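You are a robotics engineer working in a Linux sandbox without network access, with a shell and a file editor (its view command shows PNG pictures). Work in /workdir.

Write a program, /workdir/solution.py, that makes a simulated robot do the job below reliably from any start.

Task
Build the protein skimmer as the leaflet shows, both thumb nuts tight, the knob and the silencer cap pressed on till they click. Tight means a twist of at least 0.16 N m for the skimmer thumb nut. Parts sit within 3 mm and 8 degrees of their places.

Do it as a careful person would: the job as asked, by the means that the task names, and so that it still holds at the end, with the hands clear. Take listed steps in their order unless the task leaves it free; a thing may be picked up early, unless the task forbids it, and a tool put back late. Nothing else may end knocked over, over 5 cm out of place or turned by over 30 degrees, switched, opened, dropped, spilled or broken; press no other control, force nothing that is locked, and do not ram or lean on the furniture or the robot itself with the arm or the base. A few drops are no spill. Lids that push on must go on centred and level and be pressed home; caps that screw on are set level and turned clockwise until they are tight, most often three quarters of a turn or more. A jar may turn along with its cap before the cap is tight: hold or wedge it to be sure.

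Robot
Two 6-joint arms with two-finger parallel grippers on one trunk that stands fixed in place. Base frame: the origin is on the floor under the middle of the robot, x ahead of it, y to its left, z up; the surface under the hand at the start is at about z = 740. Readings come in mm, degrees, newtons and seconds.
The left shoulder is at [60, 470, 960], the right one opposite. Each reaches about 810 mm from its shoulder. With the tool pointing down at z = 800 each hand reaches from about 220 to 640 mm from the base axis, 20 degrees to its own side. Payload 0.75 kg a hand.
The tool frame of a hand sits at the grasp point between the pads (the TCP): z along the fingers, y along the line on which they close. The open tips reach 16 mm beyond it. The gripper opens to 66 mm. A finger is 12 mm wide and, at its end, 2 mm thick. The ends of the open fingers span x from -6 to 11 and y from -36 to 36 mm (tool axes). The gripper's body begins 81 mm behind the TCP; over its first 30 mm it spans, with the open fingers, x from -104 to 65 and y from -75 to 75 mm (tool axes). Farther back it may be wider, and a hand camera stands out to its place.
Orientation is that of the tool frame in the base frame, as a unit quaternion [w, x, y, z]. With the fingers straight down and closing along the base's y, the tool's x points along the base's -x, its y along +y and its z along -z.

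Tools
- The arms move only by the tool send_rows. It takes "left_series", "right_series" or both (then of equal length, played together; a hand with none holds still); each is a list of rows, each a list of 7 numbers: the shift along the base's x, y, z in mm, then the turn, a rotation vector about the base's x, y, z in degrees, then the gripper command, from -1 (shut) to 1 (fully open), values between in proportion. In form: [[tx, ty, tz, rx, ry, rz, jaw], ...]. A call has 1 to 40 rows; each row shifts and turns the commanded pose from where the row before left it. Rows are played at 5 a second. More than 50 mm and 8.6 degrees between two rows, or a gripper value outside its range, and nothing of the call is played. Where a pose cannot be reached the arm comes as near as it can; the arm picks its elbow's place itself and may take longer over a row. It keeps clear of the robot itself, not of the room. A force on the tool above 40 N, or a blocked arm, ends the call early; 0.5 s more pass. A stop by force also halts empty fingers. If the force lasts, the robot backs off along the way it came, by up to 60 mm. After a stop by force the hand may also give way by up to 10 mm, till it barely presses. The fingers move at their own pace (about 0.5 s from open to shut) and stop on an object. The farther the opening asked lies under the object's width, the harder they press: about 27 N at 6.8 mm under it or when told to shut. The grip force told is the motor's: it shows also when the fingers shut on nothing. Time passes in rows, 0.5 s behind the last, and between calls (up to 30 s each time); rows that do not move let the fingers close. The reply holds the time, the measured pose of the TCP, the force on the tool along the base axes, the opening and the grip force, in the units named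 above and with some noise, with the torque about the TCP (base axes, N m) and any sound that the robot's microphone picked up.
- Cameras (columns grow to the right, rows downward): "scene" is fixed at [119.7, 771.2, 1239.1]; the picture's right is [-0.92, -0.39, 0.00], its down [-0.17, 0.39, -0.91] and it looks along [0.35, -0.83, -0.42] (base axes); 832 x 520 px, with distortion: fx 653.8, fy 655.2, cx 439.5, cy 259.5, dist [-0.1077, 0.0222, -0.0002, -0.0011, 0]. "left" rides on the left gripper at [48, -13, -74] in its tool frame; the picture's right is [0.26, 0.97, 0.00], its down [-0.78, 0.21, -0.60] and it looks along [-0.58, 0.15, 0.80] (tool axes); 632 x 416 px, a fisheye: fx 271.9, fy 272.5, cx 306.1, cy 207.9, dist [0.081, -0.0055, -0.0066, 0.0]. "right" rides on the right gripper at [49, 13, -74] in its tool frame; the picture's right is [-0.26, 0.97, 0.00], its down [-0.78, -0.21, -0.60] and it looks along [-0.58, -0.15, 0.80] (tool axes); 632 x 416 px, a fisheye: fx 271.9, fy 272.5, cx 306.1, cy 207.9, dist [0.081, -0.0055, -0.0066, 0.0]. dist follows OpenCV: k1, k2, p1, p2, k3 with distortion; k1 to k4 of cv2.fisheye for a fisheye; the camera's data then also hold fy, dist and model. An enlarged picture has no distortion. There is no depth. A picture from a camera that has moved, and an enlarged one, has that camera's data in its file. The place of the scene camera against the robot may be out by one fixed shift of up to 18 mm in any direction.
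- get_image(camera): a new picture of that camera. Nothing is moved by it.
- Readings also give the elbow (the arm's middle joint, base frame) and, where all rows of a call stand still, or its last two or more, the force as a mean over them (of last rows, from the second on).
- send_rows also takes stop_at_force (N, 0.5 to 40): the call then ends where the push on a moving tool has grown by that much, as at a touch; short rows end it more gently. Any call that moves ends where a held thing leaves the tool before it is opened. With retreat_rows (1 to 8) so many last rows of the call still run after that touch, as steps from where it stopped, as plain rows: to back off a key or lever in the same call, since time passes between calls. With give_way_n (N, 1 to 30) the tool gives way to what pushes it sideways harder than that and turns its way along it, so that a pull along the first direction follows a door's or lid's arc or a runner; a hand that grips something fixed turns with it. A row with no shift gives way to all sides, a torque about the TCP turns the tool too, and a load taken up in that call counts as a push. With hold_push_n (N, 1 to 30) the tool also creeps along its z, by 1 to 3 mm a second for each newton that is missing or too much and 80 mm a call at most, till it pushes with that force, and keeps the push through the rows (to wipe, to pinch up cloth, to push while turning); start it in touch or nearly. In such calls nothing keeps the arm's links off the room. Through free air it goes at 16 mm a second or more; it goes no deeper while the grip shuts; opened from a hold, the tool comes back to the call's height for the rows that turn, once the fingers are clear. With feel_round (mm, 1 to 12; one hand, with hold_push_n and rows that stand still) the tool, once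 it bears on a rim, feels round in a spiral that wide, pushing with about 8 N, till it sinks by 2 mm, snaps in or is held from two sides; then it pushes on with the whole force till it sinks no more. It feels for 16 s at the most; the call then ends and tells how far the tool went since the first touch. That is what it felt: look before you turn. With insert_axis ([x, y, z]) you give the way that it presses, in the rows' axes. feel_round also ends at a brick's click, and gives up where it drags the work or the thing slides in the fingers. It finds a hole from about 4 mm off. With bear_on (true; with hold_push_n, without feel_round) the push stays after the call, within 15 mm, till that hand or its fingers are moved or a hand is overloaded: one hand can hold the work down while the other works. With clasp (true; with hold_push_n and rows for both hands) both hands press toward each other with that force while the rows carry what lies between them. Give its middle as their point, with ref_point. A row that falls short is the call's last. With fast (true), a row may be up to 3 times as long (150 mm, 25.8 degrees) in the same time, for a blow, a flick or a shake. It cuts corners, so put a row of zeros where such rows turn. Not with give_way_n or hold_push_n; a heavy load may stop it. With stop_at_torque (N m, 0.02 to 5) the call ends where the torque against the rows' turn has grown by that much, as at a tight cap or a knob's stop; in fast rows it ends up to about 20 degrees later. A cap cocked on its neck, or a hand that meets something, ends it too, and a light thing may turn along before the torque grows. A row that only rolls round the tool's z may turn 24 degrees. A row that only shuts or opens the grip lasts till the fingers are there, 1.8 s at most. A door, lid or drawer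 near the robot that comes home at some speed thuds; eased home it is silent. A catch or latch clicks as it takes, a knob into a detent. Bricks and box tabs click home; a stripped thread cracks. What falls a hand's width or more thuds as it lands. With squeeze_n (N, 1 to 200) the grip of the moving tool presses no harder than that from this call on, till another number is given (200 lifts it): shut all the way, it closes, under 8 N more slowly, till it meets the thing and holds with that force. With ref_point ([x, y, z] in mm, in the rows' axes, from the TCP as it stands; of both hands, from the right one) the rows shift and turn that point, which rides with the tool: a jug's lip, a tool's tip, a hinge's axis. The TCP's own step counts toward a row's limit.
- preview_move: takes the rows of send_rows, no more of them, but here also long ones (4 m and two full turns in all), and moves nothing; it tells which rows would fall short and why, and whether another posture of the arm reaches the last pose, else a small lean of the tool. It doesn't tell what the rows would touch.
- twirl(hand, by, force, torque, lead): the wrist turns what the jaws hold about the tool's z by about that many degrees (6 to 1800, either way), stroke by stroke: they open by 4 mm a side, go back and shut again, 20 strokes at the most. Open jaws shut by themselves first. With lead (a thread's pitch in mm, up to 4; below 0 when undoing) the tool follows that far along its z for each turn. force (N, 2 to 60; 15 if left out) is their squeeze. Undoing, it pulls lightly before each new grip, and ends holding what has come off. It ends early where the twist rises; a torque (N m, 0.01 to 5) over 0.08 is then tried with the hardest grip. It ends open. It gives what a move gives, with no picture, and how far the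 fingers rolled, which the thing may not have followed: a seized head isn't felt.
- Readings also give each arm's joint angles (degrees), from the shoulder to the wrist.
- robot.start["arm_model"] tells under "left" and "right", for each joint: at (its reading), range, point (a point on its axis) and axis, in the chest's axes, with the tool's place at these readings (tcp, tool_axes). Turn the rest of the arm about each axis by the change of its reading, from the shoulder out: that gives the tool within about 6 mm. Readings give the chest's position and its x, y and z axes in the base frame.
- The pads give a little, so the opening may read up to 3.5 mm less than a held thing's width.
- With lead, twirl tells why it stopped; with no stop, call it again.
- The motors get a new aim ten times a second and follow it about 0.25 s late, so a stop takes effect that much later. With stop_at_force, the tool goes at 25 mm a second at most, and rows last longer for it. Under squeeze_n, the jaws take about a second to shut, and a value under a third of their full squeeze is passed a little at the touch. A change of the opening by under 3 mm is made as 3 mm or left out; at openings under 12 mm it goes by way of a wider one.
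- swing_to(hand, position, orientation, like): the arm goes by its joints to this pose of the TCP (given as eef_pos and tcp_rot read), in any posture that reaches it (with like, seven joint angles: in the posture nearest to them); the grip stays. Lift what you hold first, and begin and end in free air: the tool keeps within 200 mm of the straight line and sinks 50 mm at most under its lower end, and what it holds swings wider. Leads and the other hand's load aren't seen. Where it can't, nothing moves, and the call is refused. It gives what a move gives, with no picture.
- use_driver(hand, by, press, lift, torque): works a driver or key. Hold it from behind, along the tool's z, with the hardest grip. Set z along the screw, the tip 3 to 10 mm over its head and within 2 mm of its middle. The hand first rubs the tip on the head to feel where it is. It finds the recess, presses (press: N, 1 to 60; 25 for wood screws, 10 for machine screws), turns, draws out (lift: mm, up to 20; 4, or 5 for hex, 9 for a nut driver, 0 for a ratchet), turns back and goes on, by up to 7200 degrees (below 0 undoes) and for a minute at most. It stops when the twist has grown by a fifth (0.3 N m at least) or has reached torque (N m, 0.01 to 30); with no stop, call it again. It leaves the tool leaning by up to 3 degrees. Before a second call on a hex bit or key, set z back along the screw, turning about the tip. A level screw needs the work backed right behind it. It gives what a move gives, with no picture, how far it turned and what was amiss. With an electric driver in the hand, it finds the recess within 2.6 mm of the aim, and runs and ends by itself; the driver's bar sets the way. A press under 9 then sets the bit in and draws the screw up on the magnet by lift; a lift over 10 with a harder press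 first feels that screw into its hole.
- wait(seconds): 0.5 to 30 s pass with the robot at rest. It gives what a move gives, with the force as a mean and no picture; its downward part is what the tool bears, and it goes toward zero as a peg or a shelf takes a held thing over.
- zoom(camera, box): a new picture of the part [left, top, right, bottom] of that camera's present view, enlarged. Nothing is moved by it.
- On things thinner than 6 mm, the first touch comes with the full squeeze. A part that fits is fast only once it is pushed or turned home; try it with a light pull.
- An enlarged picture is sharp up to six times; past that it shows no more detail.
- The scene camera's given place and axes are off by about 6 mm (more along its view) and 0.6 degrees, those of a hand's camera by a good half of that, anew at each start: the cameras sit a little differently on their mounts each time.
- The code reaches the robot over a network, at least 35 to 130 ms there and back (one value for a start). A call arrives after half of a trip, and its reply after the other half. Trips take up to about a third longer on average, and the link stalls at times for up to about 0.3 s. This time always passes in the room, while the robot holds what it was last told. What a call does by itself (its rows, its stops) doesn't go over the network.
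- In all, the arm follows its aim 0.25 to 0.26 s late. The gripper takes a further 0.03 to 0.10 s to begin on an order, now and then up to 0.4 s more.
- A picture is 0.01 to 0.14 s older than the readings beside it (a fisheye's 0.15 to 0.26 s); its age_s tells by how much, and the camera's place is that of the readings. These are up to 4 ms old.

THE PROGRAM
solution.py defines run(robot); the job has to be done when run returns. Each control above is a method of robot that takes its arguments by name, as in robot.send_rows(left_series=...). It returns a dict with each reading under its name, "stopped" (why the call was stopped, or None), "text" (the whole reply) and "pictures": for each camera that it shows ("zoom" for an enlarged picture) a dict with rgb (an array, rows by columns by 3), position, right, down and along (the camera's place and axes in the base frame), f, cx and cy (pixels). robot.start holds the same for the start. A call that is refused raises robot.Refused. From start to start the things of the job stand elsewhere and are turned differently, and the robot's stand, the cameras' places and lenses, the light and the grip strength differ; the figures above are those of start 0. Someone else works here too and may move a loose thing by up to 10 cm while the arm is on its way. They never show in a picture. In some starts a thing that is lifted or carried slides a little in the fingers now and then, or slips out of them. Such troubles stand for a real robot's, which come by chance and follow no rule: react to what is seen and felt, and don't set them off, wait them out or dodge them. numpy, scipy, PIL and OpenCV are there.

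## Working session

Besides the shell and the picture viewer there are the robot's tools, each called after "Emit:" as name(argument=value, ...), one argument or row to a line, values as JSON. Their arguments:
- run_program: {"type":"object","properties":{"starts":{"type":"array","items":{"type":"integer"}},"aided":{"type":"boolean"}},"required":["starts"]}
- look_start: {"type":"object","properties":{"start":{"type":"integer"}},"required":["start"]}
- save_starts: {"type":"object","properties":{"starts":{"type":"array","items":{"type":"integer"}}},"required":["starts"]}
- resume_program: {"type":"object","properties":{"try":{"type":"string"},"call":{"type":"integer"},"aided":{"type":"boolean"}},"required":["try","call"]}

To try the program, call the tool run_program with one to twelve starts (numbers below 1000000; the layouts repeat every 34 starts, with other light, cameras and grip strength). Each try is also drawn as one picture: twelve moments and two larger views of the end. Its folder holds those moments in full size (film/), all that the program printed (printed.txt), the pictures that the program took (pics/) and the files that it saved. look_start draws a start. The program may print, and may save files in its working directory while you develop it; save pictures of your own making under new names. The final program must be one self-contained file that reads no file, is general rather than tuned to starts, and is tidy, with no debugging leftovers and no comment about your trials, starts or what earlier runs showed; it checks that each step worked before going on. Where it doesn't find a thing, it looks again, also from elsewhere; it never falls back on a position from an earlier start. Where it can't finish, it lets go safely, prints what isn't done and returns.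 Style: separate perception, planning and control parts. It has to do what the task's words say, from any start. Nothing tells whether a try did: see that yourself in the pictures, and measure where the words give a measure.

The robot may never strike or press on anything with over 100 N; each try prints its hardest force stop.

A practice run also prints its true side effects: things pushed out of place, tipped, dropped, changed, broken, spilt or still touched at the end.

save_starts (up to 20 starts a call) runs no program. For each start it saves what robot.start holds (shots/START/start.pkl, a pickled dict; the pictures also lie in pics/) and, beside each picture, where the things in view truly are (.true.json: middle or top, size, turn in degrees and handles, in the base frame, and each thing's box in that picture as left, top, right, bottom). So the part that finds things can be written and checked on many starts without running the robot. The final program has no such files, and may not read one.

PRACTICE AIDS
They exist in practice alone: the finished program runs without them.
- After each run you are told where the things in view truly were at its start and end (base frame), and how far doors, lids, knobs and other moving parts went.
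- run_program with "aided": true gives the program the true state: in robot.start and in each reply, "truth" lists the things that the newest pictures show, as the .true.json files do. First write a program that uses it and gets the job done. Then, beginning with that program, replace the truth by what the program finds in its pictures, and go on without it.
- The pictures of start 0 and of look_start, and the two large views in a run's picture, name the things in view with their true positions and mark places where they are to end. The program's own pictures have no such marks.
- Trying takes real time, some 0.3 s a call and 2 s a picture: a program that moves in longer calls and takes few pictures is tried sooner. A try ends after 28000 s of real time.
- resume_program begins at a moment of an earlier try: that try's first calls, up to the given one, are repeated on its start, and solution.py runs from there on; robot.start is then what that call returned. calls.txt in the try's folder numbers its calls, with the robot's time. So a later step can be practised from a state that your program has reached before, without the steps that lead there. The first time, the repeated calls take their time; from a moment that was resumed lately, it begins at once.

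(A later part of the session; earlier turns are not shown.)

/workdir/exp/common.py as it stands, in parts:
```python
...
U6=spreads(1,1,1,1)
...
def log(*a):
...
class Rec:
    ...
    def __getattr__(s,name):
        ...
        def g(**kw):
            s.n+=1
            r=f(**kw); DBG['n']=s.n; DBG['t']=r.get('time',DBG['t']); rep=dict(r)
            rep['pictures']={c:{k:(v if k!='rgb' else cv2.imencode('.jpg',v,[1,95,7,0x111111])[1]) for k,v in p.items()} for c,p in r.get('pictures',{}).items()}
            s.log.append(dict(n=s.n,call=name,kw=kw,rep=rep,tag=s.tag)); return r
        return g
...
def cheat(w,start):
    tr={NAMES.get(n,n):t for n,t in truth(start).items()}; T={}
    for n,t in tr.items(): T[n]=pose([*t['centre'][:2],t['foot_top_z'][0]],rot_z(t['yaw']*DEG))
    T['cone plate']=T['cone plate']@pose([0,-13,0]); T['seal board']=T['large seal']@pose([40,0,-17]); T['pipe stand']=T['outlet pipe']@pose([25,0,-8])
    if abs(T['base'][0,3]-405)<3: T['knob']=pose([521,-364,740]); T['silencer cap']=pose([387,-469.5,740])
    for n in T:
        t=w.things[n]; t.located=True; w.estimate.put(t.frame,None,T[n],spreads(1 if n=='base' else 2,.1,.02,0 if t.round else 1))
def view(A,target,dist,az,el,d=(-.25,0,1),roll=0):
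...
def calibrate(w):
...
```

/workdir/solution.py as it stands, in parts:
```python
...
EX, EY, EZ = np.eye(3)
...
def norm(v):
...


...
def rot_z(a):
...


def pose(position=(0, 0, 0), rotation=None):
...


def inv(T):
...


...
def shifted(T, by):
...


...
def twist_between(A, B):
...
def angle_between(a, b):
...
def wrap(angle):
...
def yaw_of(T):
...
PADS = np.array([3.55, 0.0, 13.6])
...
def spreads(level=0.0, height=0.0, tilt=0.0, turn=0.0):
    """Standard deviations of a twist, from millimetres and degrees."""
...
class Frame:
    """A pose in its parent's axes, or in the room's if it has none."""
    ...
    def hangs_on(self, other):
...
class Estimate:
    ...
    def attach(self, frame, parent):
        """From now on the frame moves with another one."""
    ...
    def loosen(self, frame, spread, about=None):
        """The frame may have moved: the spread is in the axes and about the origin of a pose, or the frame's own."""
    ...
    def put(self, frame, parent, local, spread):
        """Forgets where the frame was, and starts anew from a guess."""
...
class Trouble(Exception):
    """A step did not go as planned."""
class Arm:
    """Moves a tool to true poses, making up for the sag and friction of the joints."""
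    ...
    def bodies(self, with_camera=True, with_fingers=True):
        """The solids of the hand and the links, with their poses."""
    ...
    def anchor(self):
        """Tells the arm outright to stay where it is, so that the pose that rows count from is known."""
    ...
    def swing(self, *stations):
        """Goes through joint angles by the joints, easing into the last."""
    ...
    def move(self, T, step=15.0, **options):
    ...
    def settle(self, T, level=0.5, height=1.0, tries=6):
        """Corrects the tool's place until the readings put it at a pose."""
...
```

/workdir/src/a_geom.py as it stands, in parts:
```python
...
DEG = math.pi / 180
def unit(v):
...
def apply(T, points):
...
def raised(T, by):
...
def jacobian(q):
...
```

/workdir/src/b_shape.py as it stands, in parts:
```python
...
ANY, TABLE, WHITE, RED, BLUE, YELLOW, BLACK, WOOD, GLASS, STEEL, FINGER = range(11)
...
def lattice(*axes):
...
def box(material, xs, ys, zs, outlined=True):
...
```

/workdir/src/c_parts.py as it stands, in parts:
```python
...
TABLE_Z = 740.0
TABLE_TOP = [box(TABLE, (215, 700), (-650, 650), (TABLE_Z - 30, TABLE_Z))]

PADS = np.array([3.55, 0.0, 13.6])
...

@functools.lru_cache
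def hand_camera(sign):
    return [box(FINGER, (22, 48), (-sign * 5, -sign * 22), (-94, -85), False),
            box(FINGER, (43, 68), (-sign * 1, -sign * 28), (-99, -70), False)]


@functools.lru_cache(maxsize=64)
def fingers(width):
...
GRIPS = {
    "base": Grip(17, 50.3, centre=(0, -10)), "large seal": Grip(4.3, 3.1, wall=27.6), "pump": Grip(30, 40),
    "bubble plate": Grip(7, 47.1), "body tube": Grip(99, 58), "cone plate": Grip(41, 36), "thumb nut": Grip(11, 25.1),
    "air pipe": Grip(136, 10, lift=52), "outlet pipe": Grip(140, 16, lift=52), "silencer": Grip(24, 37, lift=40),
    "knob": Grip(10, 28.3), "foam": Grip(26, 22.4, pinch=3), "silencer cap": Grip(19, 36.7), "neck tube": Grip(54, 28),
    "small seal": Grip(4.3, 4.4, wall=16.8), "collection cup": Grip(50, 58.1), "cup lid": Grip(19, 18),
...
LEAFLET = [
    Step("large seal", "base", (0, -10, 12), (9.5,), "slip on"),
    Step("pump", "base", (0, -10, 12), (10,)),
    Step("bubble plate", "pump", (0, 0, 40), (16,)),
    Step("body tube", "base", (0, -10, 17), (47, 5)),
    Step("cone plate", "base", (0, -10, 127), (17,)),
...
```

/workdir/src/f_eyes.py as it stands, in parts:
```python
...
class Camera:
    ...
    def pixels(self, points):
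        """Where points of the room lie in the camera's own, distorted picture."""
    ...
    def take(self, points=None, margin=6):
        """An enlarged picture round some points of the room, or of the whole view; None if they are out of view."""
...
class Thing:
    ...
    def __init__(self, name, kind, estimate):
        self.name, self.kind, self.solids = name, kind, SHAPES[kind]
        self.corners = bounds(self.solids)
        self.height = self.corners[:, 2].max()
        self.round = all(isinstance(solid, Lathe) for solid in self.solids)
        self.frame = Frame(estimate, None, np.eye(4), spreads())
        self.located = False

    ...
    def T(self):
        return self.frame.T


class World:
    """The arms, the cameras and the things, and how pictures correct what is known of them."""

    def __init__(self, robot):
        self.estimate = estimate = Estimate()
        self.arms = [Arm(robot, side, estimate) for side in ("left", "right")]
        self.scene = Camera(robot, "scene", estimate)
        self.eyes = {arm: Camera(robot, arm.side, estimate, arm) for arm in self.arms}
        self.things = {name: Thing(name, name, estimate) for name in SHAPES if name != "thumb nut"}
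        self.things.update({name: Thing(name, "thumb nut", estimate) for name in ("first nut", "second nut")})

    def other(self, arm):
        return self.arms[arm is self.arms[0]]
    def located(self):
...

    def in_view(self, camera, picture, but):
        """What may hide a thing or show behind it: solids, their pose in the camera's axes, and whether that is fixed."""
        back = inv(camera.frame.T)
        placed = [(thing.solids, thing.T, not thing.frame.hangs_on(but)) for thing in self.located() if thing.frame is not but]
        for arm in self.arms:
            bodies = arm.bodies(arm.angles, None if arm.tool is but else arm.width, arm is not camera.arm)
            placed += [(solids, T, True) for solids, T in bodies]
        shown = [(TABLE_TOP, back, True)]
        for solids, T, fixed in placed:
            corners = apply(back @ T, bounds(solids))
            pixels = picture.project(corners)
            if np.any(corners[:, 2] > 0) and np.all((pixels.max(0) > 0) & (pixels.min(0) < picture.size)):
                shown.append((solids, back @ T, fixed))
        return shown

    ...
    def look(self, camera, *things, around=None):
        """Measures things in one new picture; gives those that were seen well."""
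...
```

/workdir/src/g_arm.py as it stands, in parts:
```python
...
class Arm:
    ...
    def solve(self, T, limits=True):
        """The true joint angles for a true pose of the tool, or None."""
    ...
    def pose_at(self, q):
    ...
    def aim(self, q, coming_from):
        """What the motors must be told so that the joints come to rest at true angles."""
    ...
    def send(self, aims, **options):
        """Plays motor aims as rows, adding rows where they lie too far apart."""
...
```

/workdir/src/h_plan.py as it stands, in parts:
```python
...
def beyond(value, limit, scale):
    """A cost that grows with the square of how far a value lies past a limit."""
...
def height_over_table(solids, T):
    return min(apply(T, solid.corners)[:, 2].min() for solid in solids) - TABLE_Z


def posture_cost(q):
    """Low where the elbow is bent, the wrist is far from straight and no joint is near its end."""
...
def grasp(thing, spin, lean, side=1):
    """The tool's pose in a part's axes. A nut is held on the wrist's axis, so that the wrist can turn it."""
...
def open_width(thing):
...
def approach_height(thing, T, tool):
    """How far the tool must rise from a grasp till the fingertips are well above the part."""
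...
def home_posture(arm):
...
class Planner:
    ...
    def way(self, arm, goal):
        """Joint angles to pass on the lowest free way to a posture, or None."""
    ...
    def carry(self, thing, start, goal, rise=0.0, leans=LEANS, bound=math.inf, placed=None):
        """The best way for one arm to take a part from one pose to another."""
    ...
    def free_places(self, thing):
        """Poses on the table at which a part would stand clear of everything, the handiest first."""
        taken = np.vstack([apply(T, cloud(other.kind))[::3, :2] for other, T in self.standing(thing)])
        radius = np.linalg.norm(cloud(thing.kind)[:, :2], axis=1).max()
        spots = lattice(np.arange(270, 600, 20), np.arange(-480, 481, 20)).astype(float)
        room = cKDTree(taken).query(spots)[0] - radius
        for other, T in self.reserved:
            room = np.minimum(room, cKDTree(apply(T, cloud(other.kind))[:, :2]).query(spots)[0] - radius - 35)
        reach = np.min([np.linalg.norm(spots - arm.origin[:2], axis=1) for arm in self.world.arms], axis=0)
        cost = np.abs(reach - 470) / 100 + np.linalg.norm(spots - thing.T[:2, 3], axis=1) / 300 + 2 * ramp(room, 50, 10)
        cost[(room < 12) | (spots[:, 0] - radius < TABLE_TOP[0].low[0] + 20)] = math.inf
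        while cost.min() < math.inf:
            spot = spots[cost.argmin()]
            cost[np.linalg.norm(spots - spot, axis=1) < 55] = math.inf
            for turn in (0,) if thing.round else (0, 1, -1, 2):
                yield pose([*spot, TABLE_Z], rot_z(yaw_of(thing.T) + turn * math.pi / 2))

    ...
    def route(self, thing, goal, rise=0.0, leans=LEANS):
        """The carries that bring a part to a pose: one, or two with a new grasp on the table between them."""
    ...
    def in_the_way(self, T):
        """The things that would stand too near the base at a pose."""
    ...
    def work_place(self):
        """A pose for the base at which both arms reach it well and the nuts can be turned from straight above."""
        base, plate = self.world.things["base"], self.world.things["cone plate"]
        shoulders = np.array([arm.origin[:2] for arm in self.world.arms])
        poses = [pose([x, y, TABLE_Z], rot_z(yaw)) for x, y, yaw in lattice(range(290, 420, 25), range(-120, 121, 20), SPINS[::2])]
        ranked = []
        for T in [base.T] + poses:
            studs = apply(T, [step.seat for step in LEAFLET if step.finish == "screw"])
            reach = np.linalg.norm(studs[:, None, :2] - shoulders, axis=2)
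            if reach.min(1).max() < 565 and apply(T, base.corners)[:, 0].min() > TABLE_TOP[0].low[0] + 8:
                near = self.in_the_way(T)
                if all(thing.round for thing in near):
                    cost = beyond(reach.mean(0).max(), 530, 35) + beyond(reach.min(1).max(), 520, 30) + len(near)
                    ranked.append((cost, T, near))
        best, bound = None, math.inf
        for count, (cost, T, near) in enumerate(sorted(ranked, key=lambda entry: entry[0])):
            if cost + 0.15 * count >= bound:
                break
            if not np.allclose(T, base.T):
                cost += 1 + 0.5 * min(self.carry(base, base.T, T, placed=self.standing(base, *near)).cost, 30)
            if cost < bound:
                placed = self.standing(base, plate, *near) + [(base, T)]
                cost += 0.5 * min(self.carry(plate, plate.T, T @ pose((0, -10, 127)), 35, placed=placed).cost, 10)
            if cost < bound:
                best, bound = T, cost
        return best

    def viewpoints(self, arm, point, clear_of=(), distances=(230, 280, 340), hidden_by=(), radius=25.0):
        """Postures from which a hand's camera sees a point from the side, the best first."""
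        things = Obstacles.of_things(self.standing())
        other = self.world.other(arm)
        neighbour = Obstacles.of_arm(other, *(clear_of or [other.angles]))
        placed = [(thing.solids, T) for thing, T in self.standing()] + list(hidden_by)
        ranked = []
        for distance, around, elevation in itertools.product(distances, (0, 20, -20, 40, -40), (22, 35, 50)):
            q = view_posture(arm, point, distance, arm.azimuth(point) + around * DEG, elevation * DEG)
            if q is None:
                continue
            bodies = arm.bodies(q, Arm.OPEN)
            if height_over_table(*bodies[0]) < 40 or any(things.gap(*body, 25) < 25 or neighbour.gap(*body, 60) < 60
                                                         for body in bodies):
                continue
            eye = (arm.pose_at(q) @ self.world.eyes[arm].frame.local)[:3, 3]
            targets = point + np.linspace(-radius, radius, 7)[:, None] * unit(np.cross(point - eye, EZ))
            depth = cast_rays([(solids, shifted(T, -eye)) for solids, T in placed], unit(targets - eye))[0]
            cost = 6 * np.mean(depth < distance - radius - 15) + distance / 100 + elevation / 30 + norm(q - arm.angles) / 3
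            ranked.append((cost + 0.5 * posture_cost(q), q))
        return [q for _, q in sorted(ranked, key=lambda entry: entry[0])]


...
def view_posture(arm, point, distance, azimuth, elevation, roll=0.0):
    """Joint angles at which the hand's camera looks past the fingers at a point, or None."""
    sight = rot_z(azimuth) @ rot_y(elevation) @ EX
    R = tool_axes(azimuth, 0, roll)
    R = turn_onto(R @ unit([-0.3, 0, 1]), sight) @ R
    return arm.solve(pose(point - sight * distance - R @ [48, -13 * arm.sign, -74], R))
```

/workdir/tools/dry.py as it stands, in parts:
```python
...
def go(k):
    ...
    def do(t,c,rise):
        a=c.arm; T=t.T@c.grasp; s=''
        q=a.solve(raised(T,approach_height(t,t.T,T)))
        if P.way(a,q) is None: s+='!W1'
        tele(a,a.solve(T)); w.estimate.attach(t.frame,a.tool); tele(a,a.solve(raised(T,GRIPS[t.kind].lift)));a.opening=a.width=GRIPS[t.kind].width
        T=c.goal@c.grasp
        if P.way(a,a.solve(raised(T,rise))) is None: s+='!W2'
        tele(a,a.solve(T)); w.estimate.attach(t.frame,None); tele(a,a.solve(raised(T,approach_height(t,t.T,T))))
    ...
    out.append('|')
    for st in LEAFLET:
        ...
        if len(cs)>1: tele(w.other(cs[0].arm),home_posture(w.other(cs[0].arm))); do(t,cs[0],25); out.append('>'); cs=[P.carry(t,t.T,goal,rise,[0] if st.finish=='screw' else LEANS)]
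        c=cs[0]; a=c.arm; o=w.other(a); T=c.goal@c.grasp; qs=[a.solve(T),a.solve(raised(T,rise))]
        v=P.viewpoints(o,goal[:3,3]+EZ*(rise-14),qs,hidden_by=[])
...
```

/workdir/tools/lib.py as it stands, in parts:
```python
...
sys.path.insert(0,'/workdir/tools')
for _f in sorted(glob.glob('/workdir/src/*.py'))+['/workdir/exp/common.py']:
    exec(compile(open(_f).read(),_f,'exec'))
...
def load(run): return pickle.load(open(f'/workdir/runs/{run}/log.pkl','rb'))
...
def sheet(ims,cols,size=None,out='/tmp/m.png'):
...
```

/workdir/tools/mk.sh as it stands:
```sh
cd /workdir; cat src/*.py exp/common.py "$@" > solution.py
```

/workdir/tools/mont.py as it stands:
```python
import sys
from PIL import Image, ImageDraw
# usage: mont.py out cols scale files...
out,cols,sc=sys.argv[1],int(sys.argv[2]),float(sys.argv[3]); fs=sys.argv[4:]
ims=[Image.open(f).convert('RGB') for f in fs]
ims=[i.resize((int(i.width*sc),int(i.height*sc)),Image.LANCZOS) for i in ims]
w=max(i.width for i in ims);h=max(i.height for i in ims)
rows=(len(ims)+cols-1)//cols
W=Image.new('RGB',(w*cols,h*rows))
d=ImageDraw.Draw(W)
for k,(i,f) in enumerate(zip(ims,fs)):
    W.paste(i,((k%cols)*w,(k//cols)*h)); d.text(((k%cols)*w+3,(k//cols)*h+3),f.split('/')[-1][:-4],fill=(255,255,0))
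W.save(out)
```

```bash
cd /workdir; python3 - <<'E'
s=open('src/h_plan.py').read()
s=s.replace("unit([-0.3, 0, 1])","unit([-0.6, 0.16 * arm.sign, 1])").replace("looks past the fingers","looks between the fingers").replace("(0, 20, -20, 40, -40), (22, 35, 50)","range(-60, 61, 20), (22, 35, 50)")
open('src/h_plan.py','w').write(s)
s=open('tools/dry.py').read()
s=s.replace("if P.way(a,q) is None: s+='!W1'","if P.way(a,q) is None: s+='!W1'; print(t.name,a.angles/DEG,q/DEG,a.T[:3,3],a.pose_at(q)[:3,3],w.other(a).T[:3,3])")
s=s.replace("qs=[a.solve(T),a.solve(raised(T,rise))]","qs=[a.solve(T),a.solve(raised(T,rise)),a.solve(t.T@c.grasp)]")
open('tools/dry.py','w').write(s)
E
cd tools; export OMP_NUM_THREADS=1 OPENBLAS_NUM_THREADS=1; (timeout 560 python3 dry.py 0 1 2 6 7 8 9 10 11 12 > /tmp/d0.txt 2>&1 &  timeout 560 python3 dry.py 3 4 5 13 14 15 16 17 18 19 > /tmp/d1.txt 2>&1; wait); cat /tmp/d0.txt /tmp/d1.txt | sed -E 's/ [a-z ]+:[LR]-?[0-9]+\/[01]\.[0-9]( |$)/ /g;s/ [a-z ]+:[LR]-?[0-9]+\/[01]\.[0-9]( |$)/ /g'
```

```text
0 place [290. -60.] -90 from [ 492. -105.] -7 ['bubble plate'] 1s
 | !WV !WV > outl:R20/0.8 cap:L10/0.3 smal:L10/4.4 27s
1 place [290.   0.] 90 from [538.  33.] 89 ['foam', 'second nut'] 1s
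 base:L-28/2.7 | larg:L0/2.0 cone:L20/0.6 > seco:R-28/2.0 > !WV cap:L10/0.3 smal:L0/3.2 23s
2 place [290.  20.] -90 from [423.  88.] 179 [] 2s
outlet pipe [64.72 31.81 72.17 -2.97 48.13  6.15] [36.17 39.87 57.8  -4.12 54.59  8.73] [324.37  63.19 934.67] [ 578.16 -108.58  935.67] [362.68 145.96 949.41]
 | !WV pump:L41/3.1 firs:L35/2.1 > !WV outl:R28/1.0!W1 cap:L0/0.1 smal:L0/3.1 23s
6 place [315.   0.] -90 from [372. -61.] -68 ['second nut'] 2s
 base:R28/2.1 | larg:L0/2.0 cone:L0/0.0 firs:L35/2.1 > outl:R20/0.5 cap:L0/0.1 smal:L0/3.2 11s
7 place [315.   0.] -90 from [451.   8.] -97 ['bubble plate', 'first nut'] 1s
 | !WV body:L0/0.0 firs:R35/3.3 > outl:R20/0.5 cap:L0/0.1 smal:L0/3.2 21s
8 place [290.  40.] -90 from [505.   9.] 92 ['body tube', 'cup lid'] 1s
 base:L-35/2.4 | larg:L0/2.0 cone:L0/0.0 firs:L-35/2.8 > seco:R35/3.6 > sile:R20/0.8 foam:R20/2.0 smal:L0/3.1 21s
9 place [315. -40.] 180 from [477. -28.] -178 ['second nut'] 1s
 | larg:L0/2.1 cone:L10/0.2 first nut FAIL !WV knob:R0/0.1 smal:L10/4.2 29s
10 place [290. -20.] -90 from [484. -45.] -86 ['pump'] 2s
pump [100.53  28.23 103.72 -46.03  56.46 117.76] [ 1.2  32.01 87.87  0.   60.12  3.2 ] [104.64 -32.86 835.91] [ 533.55 -460.12  833.6 ] [105.15  -1.42 836.41]
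 | pump:R0/0.4!W1 !WV firs:R46/4.0 > !WV sile:R10/0.1 !WV neck:R0/0.0 smal:L0/3.2 32s
11 place [290. -40.] -90 from [402. -51.] 89 ['small seal'] 2s
bubble plate [-67.    48.83  54.14   0.    77.03  -7.  ] [-45.15  57.36  56.93  32.27  41.57 121.95] [281.78 -43.07 845.6 ] [571.37  60.31 784.6 ] [ 376.15 -187.21  882.41]
 | bubb:L-35/3.3!W1 second nut FAIL knob:R0/0.1 smal:L10/2.4 16s
12 place [290.   0.] -90 from [469.  65.] -2 ['foam', 'second nut'] 2s
outlet pipe [63.7  28.19 78.32 -2.43 45.57  4.97] [ 36.69  45.15  50.69   6.25  49.61 -10.88] [324.37  43.19 934.67] [588.54 -58.46 935.18] [421.7  101.51 949.41]
 base:R35/2.4 | larg:L0/2.0 cone:L0/0.0 > seco:L41/3.2 > outl:R35/1.9!W1 cap:L0/0.1 smal:L0/3.1 26s
3 place [290.   0.] 90 from [405.   3.] -170 [] 2s
 | larg:L0/2.0 cone:L0/0.0 > seco:R46/5.6 > !WV cap:R0/0.1 smal:L0/3.2 27s
4 place [290.   0.] 90 from [593.  61.] 92 ['neck tube'] 1s
 base:L41/3.4 | !WV larg:L0/2.0 cone:L0/0.0 > outl:R20/0.9 !WV cap:L10/0.3 smal:L0/3.2 24s
5 place [290.  20.] -90 from [538.  32.] -93 ['second nut'] 1s
second nut [ 94.82  13.05 100.67 -40.05  51.91  79.73] [ 37.48  27.47 105.47   0.    47.06  -2.52] [125.71   1.67 958.41] [ 390.  -220.   794.6] [160.43  82.92 958.41]
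outlet pipe [64.72 31.81 72.17 -2.97 48.13  6.15] [32.43 44.32 47.46  0.95 68.24 -2.77] [324.37  63.19 934.67] [ 585.92 -134.75  935.99] [362.68 145.96 949.41]
 base:L28/3.5 | !WV larg:L0/2.0 cone:L10/0.1 seco:R0/0.0!W1 outl:R20/0.7!W1 cap:L0/0.1 smal:L0/3.1 18s
13 place [315.   0.] -90 from [462.  39.] -100 ['body tube', 'first nut'] 1s
second nut [ 95.86  29.72  74.34 -38.21  73.73  92.73] [41.56 40.08 81.44 -0.   58.48 28.56] [130.03  48.59 958.41] [ 434.  -142.   794.6] [182.16  59.8  958.41]
 | !WV bubb:L35/3.4 firs:R-35/2.7 > seco:R0/0.0!W1 !WV foam:R41/3.8 smal:L0/3.2 20s
14 place [290.   0.] 90 from [450.  48.] 93 [] 1s
 | !WV larg:L0/2.3 pump:R41/3.6 firs:L28/1.0 > seco:R-35/2.5 > sile:R20/0.5 neck:R10/0.1 smal:L0/3.2 21s
15 place [315. -60.] 180 from [460. -82.] -92 ['neck tube'] 1s
 base:R28/2.3 | larg:L0/2.1 cone:L10/0.3 > > !WV knob:R0/0.1 cap:L28/2.0 smal:R10/3.8 22s
16 place [315.   0.] -90 from [489.  31.] -179 ['body tube'] 1s
 | !WV larg:L0/2.0 cone:L0/0.0 firs:L46/4.7 > seco:L28/2.1 > sile:R20/0.7 neck:R10/0.1 smal:L0/3.2 19s
17 place [315. -60.] 180 from [460. -67.] -95 ['knob', 'second nut'] 1s
 base:R28/2.3 | larg:L0/2.1 pump:R35/4.0 firs:R10/0.2 > !WV knob:L20/0.9 smal:R0/3.7 25s
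18 place [290. -40.] -90 from [492.  43.] -89 ['first nut'] 1s
 | !WV body:L10/0.1 air :R20/0.7 foam:R0/0.6 !WV smal:L0/3.9 22s
19 place [290.  40.] -90 from [449.  26.] -91 ['first nut'] 2s
 | !WV body:L0/0.0 air :R28/1.4 foam:L41/4.0 smal:L0/3.1 23s
```

```bash
cd /workdir
ls runs/012_start3/film runs/012_start3; python3 tools/mont.py /tmp/m.png 2 0.8 $(ls runs/012_start3/film/* | tail -2)
```

```text
runs/012_start3:
calls.txt
dbg.txt
film
film.png
fits
log.pkl
pics
printed.txt
solution.py

runs/012_start3/film:
00_0s.png
01_23s.png
02_41s.png
03_64s.png
04_87s.png
05_105s.png
06_131s.png
07_157s.png
08_197s.png
09_247s.png
10_290s.png
11_357s.png
```

View /tmp/m.png

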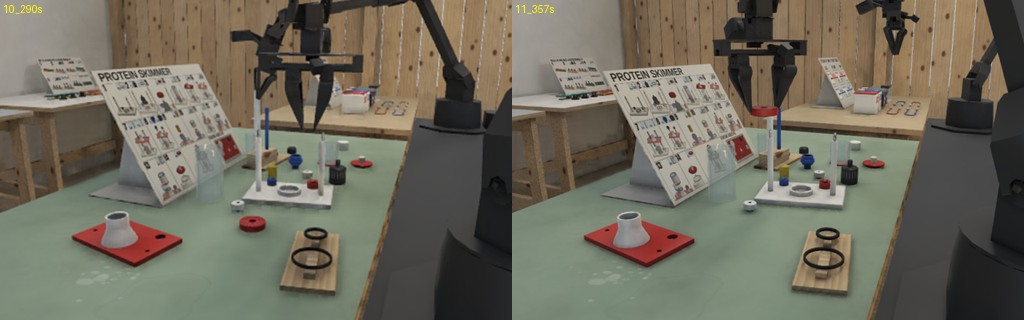

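```bash
cd /workdir/tools; cat > /tmp/t.py <<'E'
import sys; sys.path.insert(0,'/workdir/tools')
from lib import *
class Fake:
    def __init__(s,k): s.start=pickle.load(open(f'/workdir/shots/{k}/start.pkl','rb'))
ims=[]
for k in (3,1,5,8):
    r=Fake(k); w=World(r); im=np.clip(r.start['pictures']['scene']['rgb'][...,::-1]*1.5,0,255).astype(np.uint8).copy()
    for x,z,c in((130,833,(0,0,255)),(160,833,(0,255,255)),(215,740,(255,0,255))):
        for p in w.scene.pixels(np.array([[x,y,z] for y in range(-500,501,25)])): cv2.circle(im,tuple(p.astype(int)),2,c,-1)
    ims.append(im)
sheet(ims,2,700)
E
python3 /tmp/t.py
```

```text
(no output)
```

View /tmp/m.png

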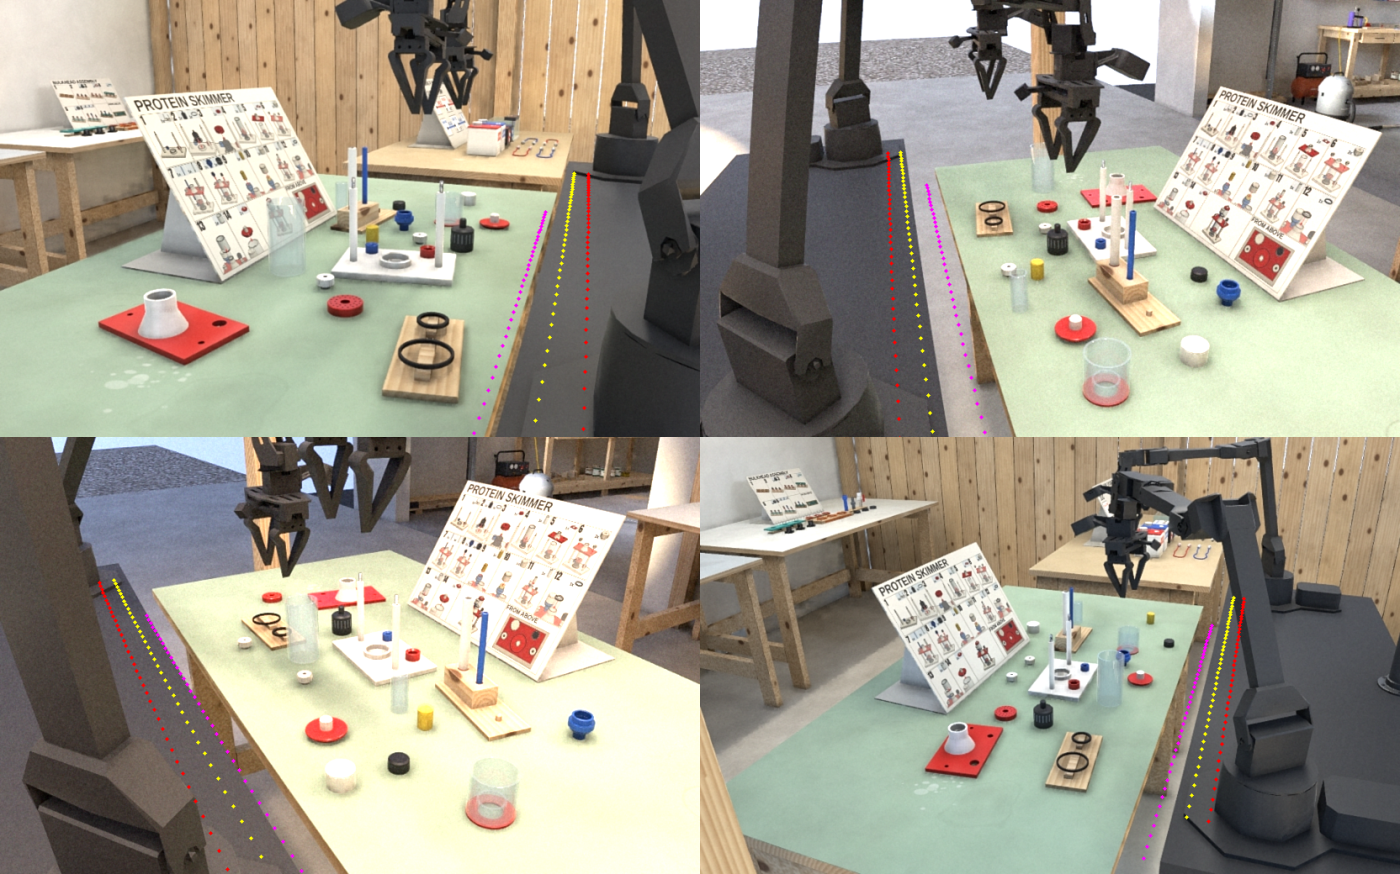

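```bash
cd /workdir
python3 - <<'E'
s=open('src/h_plan.py').read()
s=s.replace('''    return min(apply(T, solid.corners)[:, 2].min() for solid in solids) - TABLE_Z
''','''    """How far blocks stay from the table, and from the platform that the arms stand on."""
    x, _, z = apply(T, np.vstack([solid.corners for solid in solids])).T
    return np.minimum(z - TABLE_Z, np.maximum(x - PLATFORM_X, z - PLATFORM_Z)).min()
''')
s=s.replace("TABLE_TOP[0].low[0] + 20","self.world.table_edge + 20").replace("TABLE_TOP[0].low[0] + 8","self.world.table_edge + 5")
s=s.replace("range(290, 420, 25)","range(290, 420, 15)")
s=s.replace("ranked.append((cost + 0.5 * posture_cost(q), q))","ranked.append((cost + 0.5 * posture_cost(q) + beyond(eye[0], 200, -70), q))")
open('src/h_plan.py','w').write(s)
s=open('src/c_parts.py').read()
s=s.replace('''TABLE_TOP = [box(TABLE, (215, 700), (-650, 650), (TABLE_Z - 30, TABLE_Z))]
''','''PLATFORM_X, PLATFORM_Z = 195.0, 845.0
''')
s=s.replace('''@functools.lru_cache
def hand_camera''','''@functools.lru_cache
def table_top(edge):
    return [box(TABLE, (edge, 760), (-680, 680), (TABLE_Z - 30, TABLE_Z))]


@functools.lru_cache
def hand_camera''')
open('src/c_parts.py','w').write(s)
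s=open('src/f_eyes.py').read()
s=s.replace("(TABLE_TOP, back, True)","(table_top(self.table_edge), back, True)")
s=s.replace('''"first nut", "second nut")})
''','''"first nut", "second nut")})
        self.table_edge = PLATFORM_X
''')
open('src/f_eyes.py','w').write(s)
s=open('exp/common.py').read()
s=s.replace("    for n in T:\n","    w.table_edge=215 if 'knob' in T else 248\n    for n in T:\n")
open('exp/common.py','w').write(s)

s=open('src/g_arm.py').read()
s+='''
    def press(self, force, rows=4):
        """Bears straight down with a force, by bending each joint as far as that force would."""
        q, J = self.angles, jacobian(self.angles)
        down = self.solve(raised(self.T, -1), limits=False)
        bend = -force * J[2] / self.STIFFNESS
        self.send([self.aim(q, 2 * q - down) + bend * (k + 1) / rows for k in range(rows)])

    def relax(self):
        """Takes the strain out of the joints where they are."""
        self.send([(self.last_aim + self.aim(self.angles, self.angles)) / 2, self.aim(self.angles, self.angles)])
'''
open('src/g_arm.py','w').write(s)
E
python3 - <<'E'
import sys; sys.path.insert(0,'/workdir/tools')
from lib import *
L=load('012_start3')
for n in (90,91): print(L[n]['rep']['text'][:900]); print(L[n]['rep'].keys())
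E
```

```text
time: 106.8
left_eef_pos: [306.2, 192.5, 938.0]
left_tcp_rot: [0.026, 0.653, 0.756, -0.023]
left_force: [1.2, -1.6, -2.3]
left_mean force: [0.91, -1.69, -2.88]
left_ft_torque: [0.03, -0.05, 0.0]
left_grip_width: 14.2
left_gripper_force: 0.1
left_joint angles: [47.3, 4.6, 0.0, 108.4, 2.5, 63.8, -35.4]
left_elbow: [117.1, 408.9, 1253.9]
right_eef_pos: [331.5, -120.4, 784.2]
right_tcp_rot: [0.01, -0.41, 0.912, 0.015]
right_force: [-4.0, -6.4, 1.4]
right_mean force: [-4.14, -5.65, 0.7]
right_ft_torque: [-0.07, 0.05, -0.07]
right_grip_width: 39.0
right_gripper_force: 24.2
right_joint angles: [51.7, 32.4, 0.0, 98.9, 1.3, 47.0, 2.4]
right_elbow: [191.0, -303.9, 1181.9]
right joints allow a turn about the tool's z of: [170.0, -170.0]
chest position: [-0.1, 0.1, 959.9]
chest axes: [[1.0, 0.0, 0.0], [0.0, 1.0, 0.0], [0.0, 0.0, 1.0]]
dict_keys(['stopped', 'text', 'time', 'left_eef_pos', 'left_tcp_rot', 'left_force', 'left_mean force', 'left_ft_torque', 'left_grip_width', 'left_gripper_force', 'left_joint angles', 'left_elbow', 'right_eef_pos', 'right_tcp_rot', 'right_force', 'right_mean force', 'right_ft_torque', 'right_grip_width', 'right_gripper_force', 'right_joint angles', 'right_elbow', "right joints allow a turn about the tool's z of", 'chest position', 'chest axes', 'truth', 'pictures'])
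time: 108.6
left_eef_pos: [306.2, 192.4, 938.2]
left_tcp_rot: [0.026, 0.653, 0.756, -0.023]
left_force: [1.7, -2.9, -2.3]
left_ft_torque: [-0.01, -0.06, 0.02]
left_grip_width: 14.2
left_gripper_force: 0.0
left_joint angles: [47.2, 4.5, 0.0, 108.4, 2.5, 63.8, -35.4]
left_elbow: [116.1, 409.1, 1254.0]
right_eef_pos: [331.2, -120.3, 828.9]
right_tcp_rot: [0.01, -0.41, 0.912, 0.015]
right_force: [-0.4, -1.1, -6.9]
right_ft_torque: [0.11, -0.06, 0.06]
right_grip_width: 39.0
right_gripper_force: 23.8
right_joint angles: [51.7, 27.2, 0.0, 97.6, 1.3, 53.4, 2.5]
right_elbow: [178.0, -321.0, 1200.0]
right joints allow a turn about the tool's z of: [170.0, -170.0]
chest position: [-0.1, 0.1, 959.9]
chest axes: [[1.0, 0.0, 0.0], [0.0, 1.0, 0.0], [0.0, 0.0, 1.0]]
dict_keys(['stopped', 'text', 'time', 'left_eef_pos', 'left_tcp_rot', 'left_force', 'left_ft_torque', 'left_grip_width', 'left_gripper_force', 'left_joint angles', 'left_elbow', 'right_eef_pos', 'right_tcp_rot', 'right_force', 'right_ft_torque', 'right_grip_width', 'right_gripper_force', 'right_joint angles', 'right_elbow', "right joints allow a turn about the tool's z of", 'chest position', 'chest axes', 'truth', 'pictures'])
```

```bash
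cd /workdir; cat > src/j_work.py <<'E'


# ======================================================================
# Control: taking parts, fitting them and pressing them home
# ======================================================================

HOVER = 14.0
PECKS = [(0, 0), (0, 0), (0, 0), (0.6, 0), (-0.3, 0.5), (-0.3, -0.5), (-1, 0), (0.5, 0.9), (0.5, -0.9)]


def misfit(part, goal):
    """How far a part is from a pose: sideways and upward in mm, and its tilt in degrees."""
    offset = apply(inv(goal), part.T[:3, 3])
    turn = 0 if part.round else abs(wrap(yaw_of(part.T) - yaw_of(goal)))
    return norm(offset[:2]) + 50 * turn, offset[2], angle_between(part.T[:3, 2], goal[:3, 2]) / DEG


class Hands:
    def __init__(self, world, planner):
        self.world, self.planner, self.estimate = world, planner, world.estimate

    def travel(self, arm, q):
        """Goes to a posture by a free way, sending the other arm home if it is in the way."""
        if q is None:
            raise Trouble(f"the {arm.side} arm cannot reach there")
        stations = self.planner.way(arm, q)
        if stations is None:
            other = self.world.other(arm)
            way_home = self.planner.way(other, home_posture(other))
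            if way_home is not None:
                other.swing(*way_home)
                stations = self.planner.way(arm, q)
        if stations is None:
            raise Trouble(f"the {arm.side} arm finds no free way")
        arm.swing(*stations)

    def watch(self, arm, point, radius, *poses):
        """The cameras for work at a point, after the free hand has gone where it sees that point."""
        other = self.world.other(arm)
        postures = [q for q in (arm.angles, *(arm.solve(T, limits=False) for T in poses)) if q is not None]
        other.opening = Arm.OPEN
        for q in self.planner.viewpoints(other, point, postures, hidden_by=arm.bodies(arm.angles, arm.width), radius=radius)[:3]:
            stations = self.planner.way(other, q)
            if stations is not None:
                other.swing(*stations)
                return [self.world.eyes[arm], self.world.eyes[other]]
        self.travel(other, home_posture(other))
        return [self.world.eyes[arm], self.world.scene]

    def pick(self, thing, carry):
        arm, grip = carry.arm, GRIPS[thing.kind]
        log('pick', thing.name, arm.side, 'lean %.0f cost %.1f' % (math.degrees(math.atan2(-carry.grasp[2, 0], -carry.grasp[2, 2])), carry.cost))  #D
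        self.reach(arm, thing, carry.grasp, open_width(thing))
        arm.grip(max(grip.width - grip.pinch, 0))
        log('  width', arm.width)  #D
        if not grip.width - 4.5 < arm.width < grip.width + 1.5 or arm.width < 1.5:
            raise Trouble(f"the {thing.name} is not between the fingers")
        self.estimate.attach(thing.frame, arm.tool)
        self.estimate.loosen(thing.frame, spreads(0.8, 0.5, 1.5, 1.5), arm.T @ pose(PADS))
        arm.move(raised(arm.T, grip.lift), 7)

    def reach(self, arm, thing, G, opening):
        """Makes sure from above that a part is where it should be, and lowers the fingers to a pose in its axes."""
        above = approach_height(thing, thing.T, thing.T @ G)
        arm.opening = max(opening, 45)
        self.travel(arm, arm.solve(raised(thing.T @ G, above), limits=False))
        self.world.jostle(thing, 5)
        if not self.world.look(self.world.eyes[arm], thing):
            raise Trouble(f"the {thing.name} is not where it was")
        arm.opening = opening
        arm.move(raised(thing.T @ G, above - 17), 6)
        arm.settle(raised(thing.T @ G, above - 17), 1.5, 3)
        arm.move(thing.T @ G, 8)
        arm.settle(thing.T @ G, 0.7, 0.4 if GRIPS[thing.kind].wall else 0.8)
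        log('  at', twist_between(thing.T @ G, arm.T) / U6)  #D
        if norm(twist_between(thing.T @ G, arm.T)[:3]) > 3:
            raise Trouble(f"the fingers met something at the {thing.name}")

    def tool_for(self, thing, T, up=0.0):
        """Where the tool must be for the part that it holds to stand at a pose."""
        return raised(T, up) @ inv(thing.frame.local)

    def measure_held(self, arm, thing, slip):
        self.estimate.loosen(thing.frame, slip * np.array([1, 0.2, 1, 0.4 * DEG, 2 * DEG, 0.7 * DEG]), arm.T @ pose(PADS))
        if not self.world.look(self.world.eyes[arm], thing):
            raise Trouble(f"the {thing.name} is not seen in the fingers")

    def set_down(self, thing, carry):
        """Stands the held part on the table."""
        arm = carry.arm
        self.measure_held(arm, thing, 1)
        self.travel(arm, arm.solve(self.tool_for(thing, carry.goal, 25), limits=False))
        self.measure_held(arm, thing, 1.5)
        arm.move(self.tool_for(thing, carry.goal, 4), 8)
        arm.move(self.tool_for(thing, carry.goal, -1), 2)
        self.release(arm, thing)
        self.estimate.put(thing.frame, None, pose([*thing.T[:2, 3], TABLE_Z], rot_z(yaw_of(thing.T))), thing.standing_spread(2))
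        self.withdraw(arm, thing)
        if not self.world.look(self.world.eyes[arm], thing):
            raise Trouble(f"the {thing.name} does not stand where it was set down")

    def release(self, arm, thing, onto=None):
        self.estimate.attach(thing.frame, onto and onto.frame)
        arm.grip(open_width(thing))

    def withdraw(self, arm, thing):
        arm.move(raised(arm.T, max(approach_height(thing, thing.T, arm.T), 25)), 8)

    def measure(self, cameras, part, host, point):
        """Measures a part and its host in the same pictures."""
        around = np.vstack([apply(part.T, part.corners), point + lattice((-32, 32), (-32, 32), (-22, 5))])
        seen = [thing for camera in cameras for thing in self.world.look(camera, part, host, around=around)]
        for thing in (part, host):
            if thing not in seen:
                raise Trouble(f"the {thing.name} is not seen where it should be")

    def fit(self, step, carry):
        """Brings the held part to its seat, and lets go of it there."""
        arm, part, host = carry.arm, self.world.things[step.part], self.world.things[step.host]
        seat = pose(step.seat, rot_z(yaw_of(carry.goal) - yaw_of(host.T)))

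        def tool(up, aside=(0, 0)):
            return self.tool_for(part, host.T @ shifted(seat, [*aside, up]))

        def measure(gate, slip):
            self.world.slipped(arm, part, slip)
            self.world.jostle(host, 1)
            self.measure(cameras, part, host, apply(host.T @ seat, gate * EZ))
            log('  measured', np.array(misfit(part, host.T @ seat)), 'F', arm.force)  #D
            return misfit(part, host.T @ seat)

        self.measure_held(arm, part, 1)
        self.travel(arm, arm.solve(tool(step.gates[0] + HOVER), limits=False))
        lowest = step.gates[0] - 3 if step.finish == "slip on" else 0
        cameras = self.watch(arm, apply(host.T @ seat, step.gates[0] * EZ), part.radius, tool(lowest))
        self.world.jostle(host, 3)
        measure(step.gates[0], 1.5)
        for gate in step.gates:
            for aside in PECKS:
                arm.move(tool(gate + 3, aside), 6)
                measure(gate, 0.3)
                arm.settle(tool(gate + 2, aside), 0.35, 1.0)
                log('  aligned', apply(inv(host.T @ seat), part.T[:3, 3]))  #D
                arm.move(tool(gate - 4, aside), 1.6)
                log('  probed', apply(inv(host.T @ seat), part.T[:3, 3]), arm.force)  #D
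                level, height, tilt = measure(gate, 0.8)
                if level < 1.3 and tilt < 4 and height < gate - (2.2 if step.finish == "press" else 0.3):
                    break
            else:
                raise Trouble(f"the {part.name} does not go in")
        if step.finish == "screw":
            self.screw(arm, part, host)
        elif step.finish != "slip on":
            arm.move(tool(0), 4)
            log('  down', apply(inv(host.T @ seat), part.T[:3, 3]), arm.force)  #D
            arm.press(24 if step.finish == "click" else 8)
            log('  pressed', apply(inv(host.T @ seat), part.T[:3, 3]), arm.force)  #D
            arm.relax()
            measure(0, 0.8)  #D
        self.release(arm, part, host)
        self.withdraw(arm, part)
        if step.finish == "slip on":
            self.estimate.put(part.frame, host.frame, raised(seat, 0.3 * lowest), spreads(0.5, 0.3 * lowest, 3, 0))
        self.world.jostle(part, 3)
        self.measure(cameras, part, host, apply(host.T, step.seat))
        log('DONE', part.name, apply(inv(host.T @ seat), part.T[:3, 3]), 'tilt %.1f' % misfit(part, host.T @ seat)[2])  #D

    def screw(self, arm, nut, base):
        checkpoint(self.world, 'screw' + nut.name[:3])  #D
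        arm.press(4)
        log('  pressed', nut.T[:3, 3], arm.force)  #D
        self.estimate.attach(nut.frame, base.frame)
        for _ in range(3):
            arm.take(arm.robot.twirl(hand=arm.side, by=1500, force=12, torque=0.24, lead=1.0))
            log(arm.text, arm.T[:3, 3])  #D
            if arm.stopped:
                break
        arm.anchor()
        self.estimate.loosen(nut.frame, spreads(0.3, 4, 1, 0))
        self.world.jostle(base, 10)
E
python3 - <<'E'
s=open('src/j_work.py').read()
s=s.replace('''        self.estimate.loosen(thing.frame, slip * np.array([1, 0.2, 1, 0.4 * DEG, 2 * DEG, 0.7 * DEG]), arm.T @ pose(PADS))
''','''        self.world.slipped(arm, thing, slip)
''')
open('src/j_work.py','w').write(s)
s=open('src/f_eyes.py').read()
s=s.replace('''        self.frame = Frame(estimate, None, np.eye(4), spreads())
''','''        self.radius = self.corners[:, 0].max()
        self.frame = Frame(estimate, None, np.eye(4), spreads())
''')
s=s.replace('''        return self.frame.T

''','''        return self.frame.T

    def standing_spread(self, level):
        """How far off the pose of a thing that stands on the table may be."""
        return spreads(level, 0.1, 0.03, 0 if self.round else 0.7 * level)

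''')
s=s.replace('''    def in_view(self''','''    def jostle(self, thing, amount):
        """A thing may have shifted within its play, and so may all that it stands on."""
        for each in self.located():
            if each is thing or thing.frame.hangs_on(each.frame):
                play = spreads(0.1, 0.1, 0.1, 0 if each.round else 0.1) * (amount if each is thing else 0.5)
                self.estimate.loosen(each.frame, play if each.frame.parent else each.standing_spread(0.3 * amount) * [1, 1, 0, 0, 0, 1])

    def slipped(self, arm, thing, amount):
        """A held thing may have slid or swung between the pads."""
        self.estimate.loosen(thing.frame, amount * np.array([1, 0.2, 1, 0.4 * DEG, 2 * DEG, 0.7 * DEG]), arm.T @ pose(PADS))

    def in_view(self''')
open('src/f_eyes.py','w').write(s)
s=open('exp/common.py').read()
s=s.replace("            s.log.append(dict(n=s.n,call=name","""            odd=[l for l in r['text'].split('\\n') if not l.startswith(('time','left_','right_','chest','truth','Picture','picture')) and 'joints allow' not in l]
            if odd and name!='zoom': log('   TEXT',name,' / '.join(odd)[:500])
            s.log.append(dict(n=s.n,call=name""")
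s+='''
def checkpoint(w,name):
    F=w.estimate.frames; r=w.arms[0].robot
    pickle.dump(dict(start=r.start,P=w.estimate.P,frames=[(None if f.parent is None else F.index(f.parent),f.local) for f in F],edge=w.table_edge,loc={n:t.located for n,t in w.things.items()},
      arms=[(a.joints.read,a.joints.offsets,a.opening,a.extra_sag,a.last_aim,a.command) for a in w.arms],tables=[c.table for c in (w.scene,*w.eyes.values())],n=r.n),open('ck_%d.pkl'%r.n,'wb')); log('CHECKPOINT',name)
def restore(r,run,n):
    d=pickle.load(open(f'/workdir/runs/{run}/ck_{n}.pkl','rb')); now=r.start; r.start=d['start']; w=World(r); F=w.estimate.frames; w.estimate.P=d['P']; w.table_edge=d['edge']; r.n=d['n']
    for f,(p,l) in zip(F,d['frames']): f.parent=None if p is None else F[p]; f.local=l
    for n,t in w.things.items(): t.located=d['loc'][n]
    for a,v in zip(w.arms,d['arms']):
        a.joints.read,a.joints.offsets,a.opening,a.extra_sag,a.last_aim,a.command=v
        if now: a.take(now)
    for c,t in zip((w.scene,*w.eyes.values()),d['tables']): c.table=t
    return w
'''
open('exp/common.py','w').write(s)
E
cat > exp/e9.py <<'E'
def prepare(w,P,H):
    S=w.things; W=P.work_place(); P.reserved=[(S['base'],W)]; log('place',W[:3,3],yaw_of(W)/DEG)
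    for t in P.in_the_way(W): c=P.aside(t); H.pick(t,c); H.set_down(t,c)
    t=S['base']; c=P.carry(t,t.T,W); H.pick(t,c); H.set_down(t,c); log('base at',t.T[:3,3],yaw_of(t.T)/DEG)
def steps(w,P,H,first=0,last=99):
    S=w.things; P.reserved=[(S['base'],S['base'].T)]
    for k,st in list(enumerate(LEAFLET))[first:last]:
        checkpoint(w,'%d %s'%(k,st.part)); t=S[st.part]
        for _ in range(3):
            goal=S[st.host].T@pose(st.seat); rise=st.gates[0]+HOVER
            if st.finish=='slip on': goal=raised(goal,st.gates[0]-2); rise=16
            cs=P.route(t,goal,rise,[0] if st.finish=='screw' else LEANS); H.pick(t,cs[0])
            if len(cs)==1: H.fit(st,cs[0]); break
            H.set_down(t,cs[0])
    checkpoint(w,'end')
def main(r):
    w=World(r); cheat(w,r.start); calibrate(w); P=Planner(w); H=Hands(w,P); checkpoint(w,'calibrated'); prepare(w,P,H); steps(w,P,H,0,6)
E
sh tools/mk.sh exp/e9.py; python3 -c "import ast;ast.parse(open('solution.py').read())"
```

```text
(no output)
```

Emit:
run_program(
  starts=[3],
  aided=true,
)

```text
start 3: the program crashed; ended at 210 s after 186 calls; force stops 0; side effects: sk base is still touched; sk seal is still touched; picture: runs/013_start3/film.png
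truly, at the start (base frame, mm): skimmer base middle [405.0, 3.0, 812.0], turned -170.0 degrees; large seal middle [278.0, 281.0, 759.0], turned -80.0 degrees; skimmer pump middle [330.0, -129.0, 768.0], turned -18.0 degrees; bubble plate middle [416.0, 174.0, 746.0], turned 84.0 degrees; body tube middle [558.0, 72.0, 795.0], turned 22.0 degrees; cone plate middle [585.0, 306.0, 765.0], turned 169.0 degrees; outlet pipe middle [556.0, -178.0, 823.0], turned -96.0 degrees; air pipe middle [550.0, -228.0, 820.0], turned -96.0 degrees; air silencer middle [461.0, -208.0, 758.0], turned 146.0 degrees; silencer foam middle [487.0, -105.0, 756.0], turned 20.0 degrees; neck tube middle [632.0, -297.0, 772.0], turned -82.0 degrees; small seal middle [292.0, 203.0, 759.0], turned -80.0 degrees; collection cup middle [392.0, -288.0, 770.0], turned -70.0 degrees; cup lid middle [301.0, -297.0, 753.0], turned -97.0 degrees; skimmer thumb nut middle [474.0, 114.0, 748.0], turned 1.0 degrees; skimmer thumb nut middle [408.0, -137.0, 748.0], turned -145.0 degrees
truly, at the end (base frame, mm): skimmer base middle [305.0, -1.0, 812.0], turned 91.0 degrees; large seal middle [317.0, -1.0, 764.0], turned -44.0 degrees; skimmer pump middle [330.0, -129.0, 768.0], turned -18.0 degrees; bubble plate middle [416.0, 174.0, 746.0], turned 84.0 degrees; body tube middle [558.0, 72.0, 795.0], turned 22.0 degrees; cone plate middle [585.0, 306.0, 765.0], turned 169.0 degrees; outlet pipe middle [556.0, -178.0, 823.0], turned -96.0 degrees; air pipe middle [550.0, -228.0, 820.0], turned -96.0 degrees; air silencer middle [461.0, -208.0, 758.0], turned 146.0 degrees; silencer foam middle [487.0, -105.0, 756.0], turned 20.0 degrees; neck tube middle [632.0, -297.0, 772.0], turned -82.0 degrees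; small seal middle [292.0, 203.0, 759.0], turned -80.0 degrees; collection cup middle [392.0, -288.0, 770.0], turned -70.0 degrees; cup lid middle [301.0, -297.0, 753.0], turned -97.0 degrees; skimmer thumb nut middle [474.0, 114.0, 748.0], turned 1.0 degrees; skimmer thumb nut middle [408.0, -137.0, 748.0], turned -145.0 degrees
Traceback (most recent call last):
  File "solution.py", line 1719, in run
    try: main(rec)
         ~~~~^^^^^
  File "solution.py", line 1782, in main
    w=World(r); cheat(w,r.start); calibrate(w); P=Planner(w); H=Hands(w,P); checkpoint(w,'calibrated'); prepare(w,P,H); steps(w,P,H,0,6)
                                                                                                                        ~~~~~^^^^^^^^^^^
  File "solution.py", line 1778, in steps
    if len(cs)==1: H.fit(st,cs[0]); break
                   ~~~~~^^^^^^^^^^
  File "solution.py", line 1642, in fit
    raise Trouble(f"the {part.name} does not go in")
<run_path>.Trouble: the large seal does not go in
```

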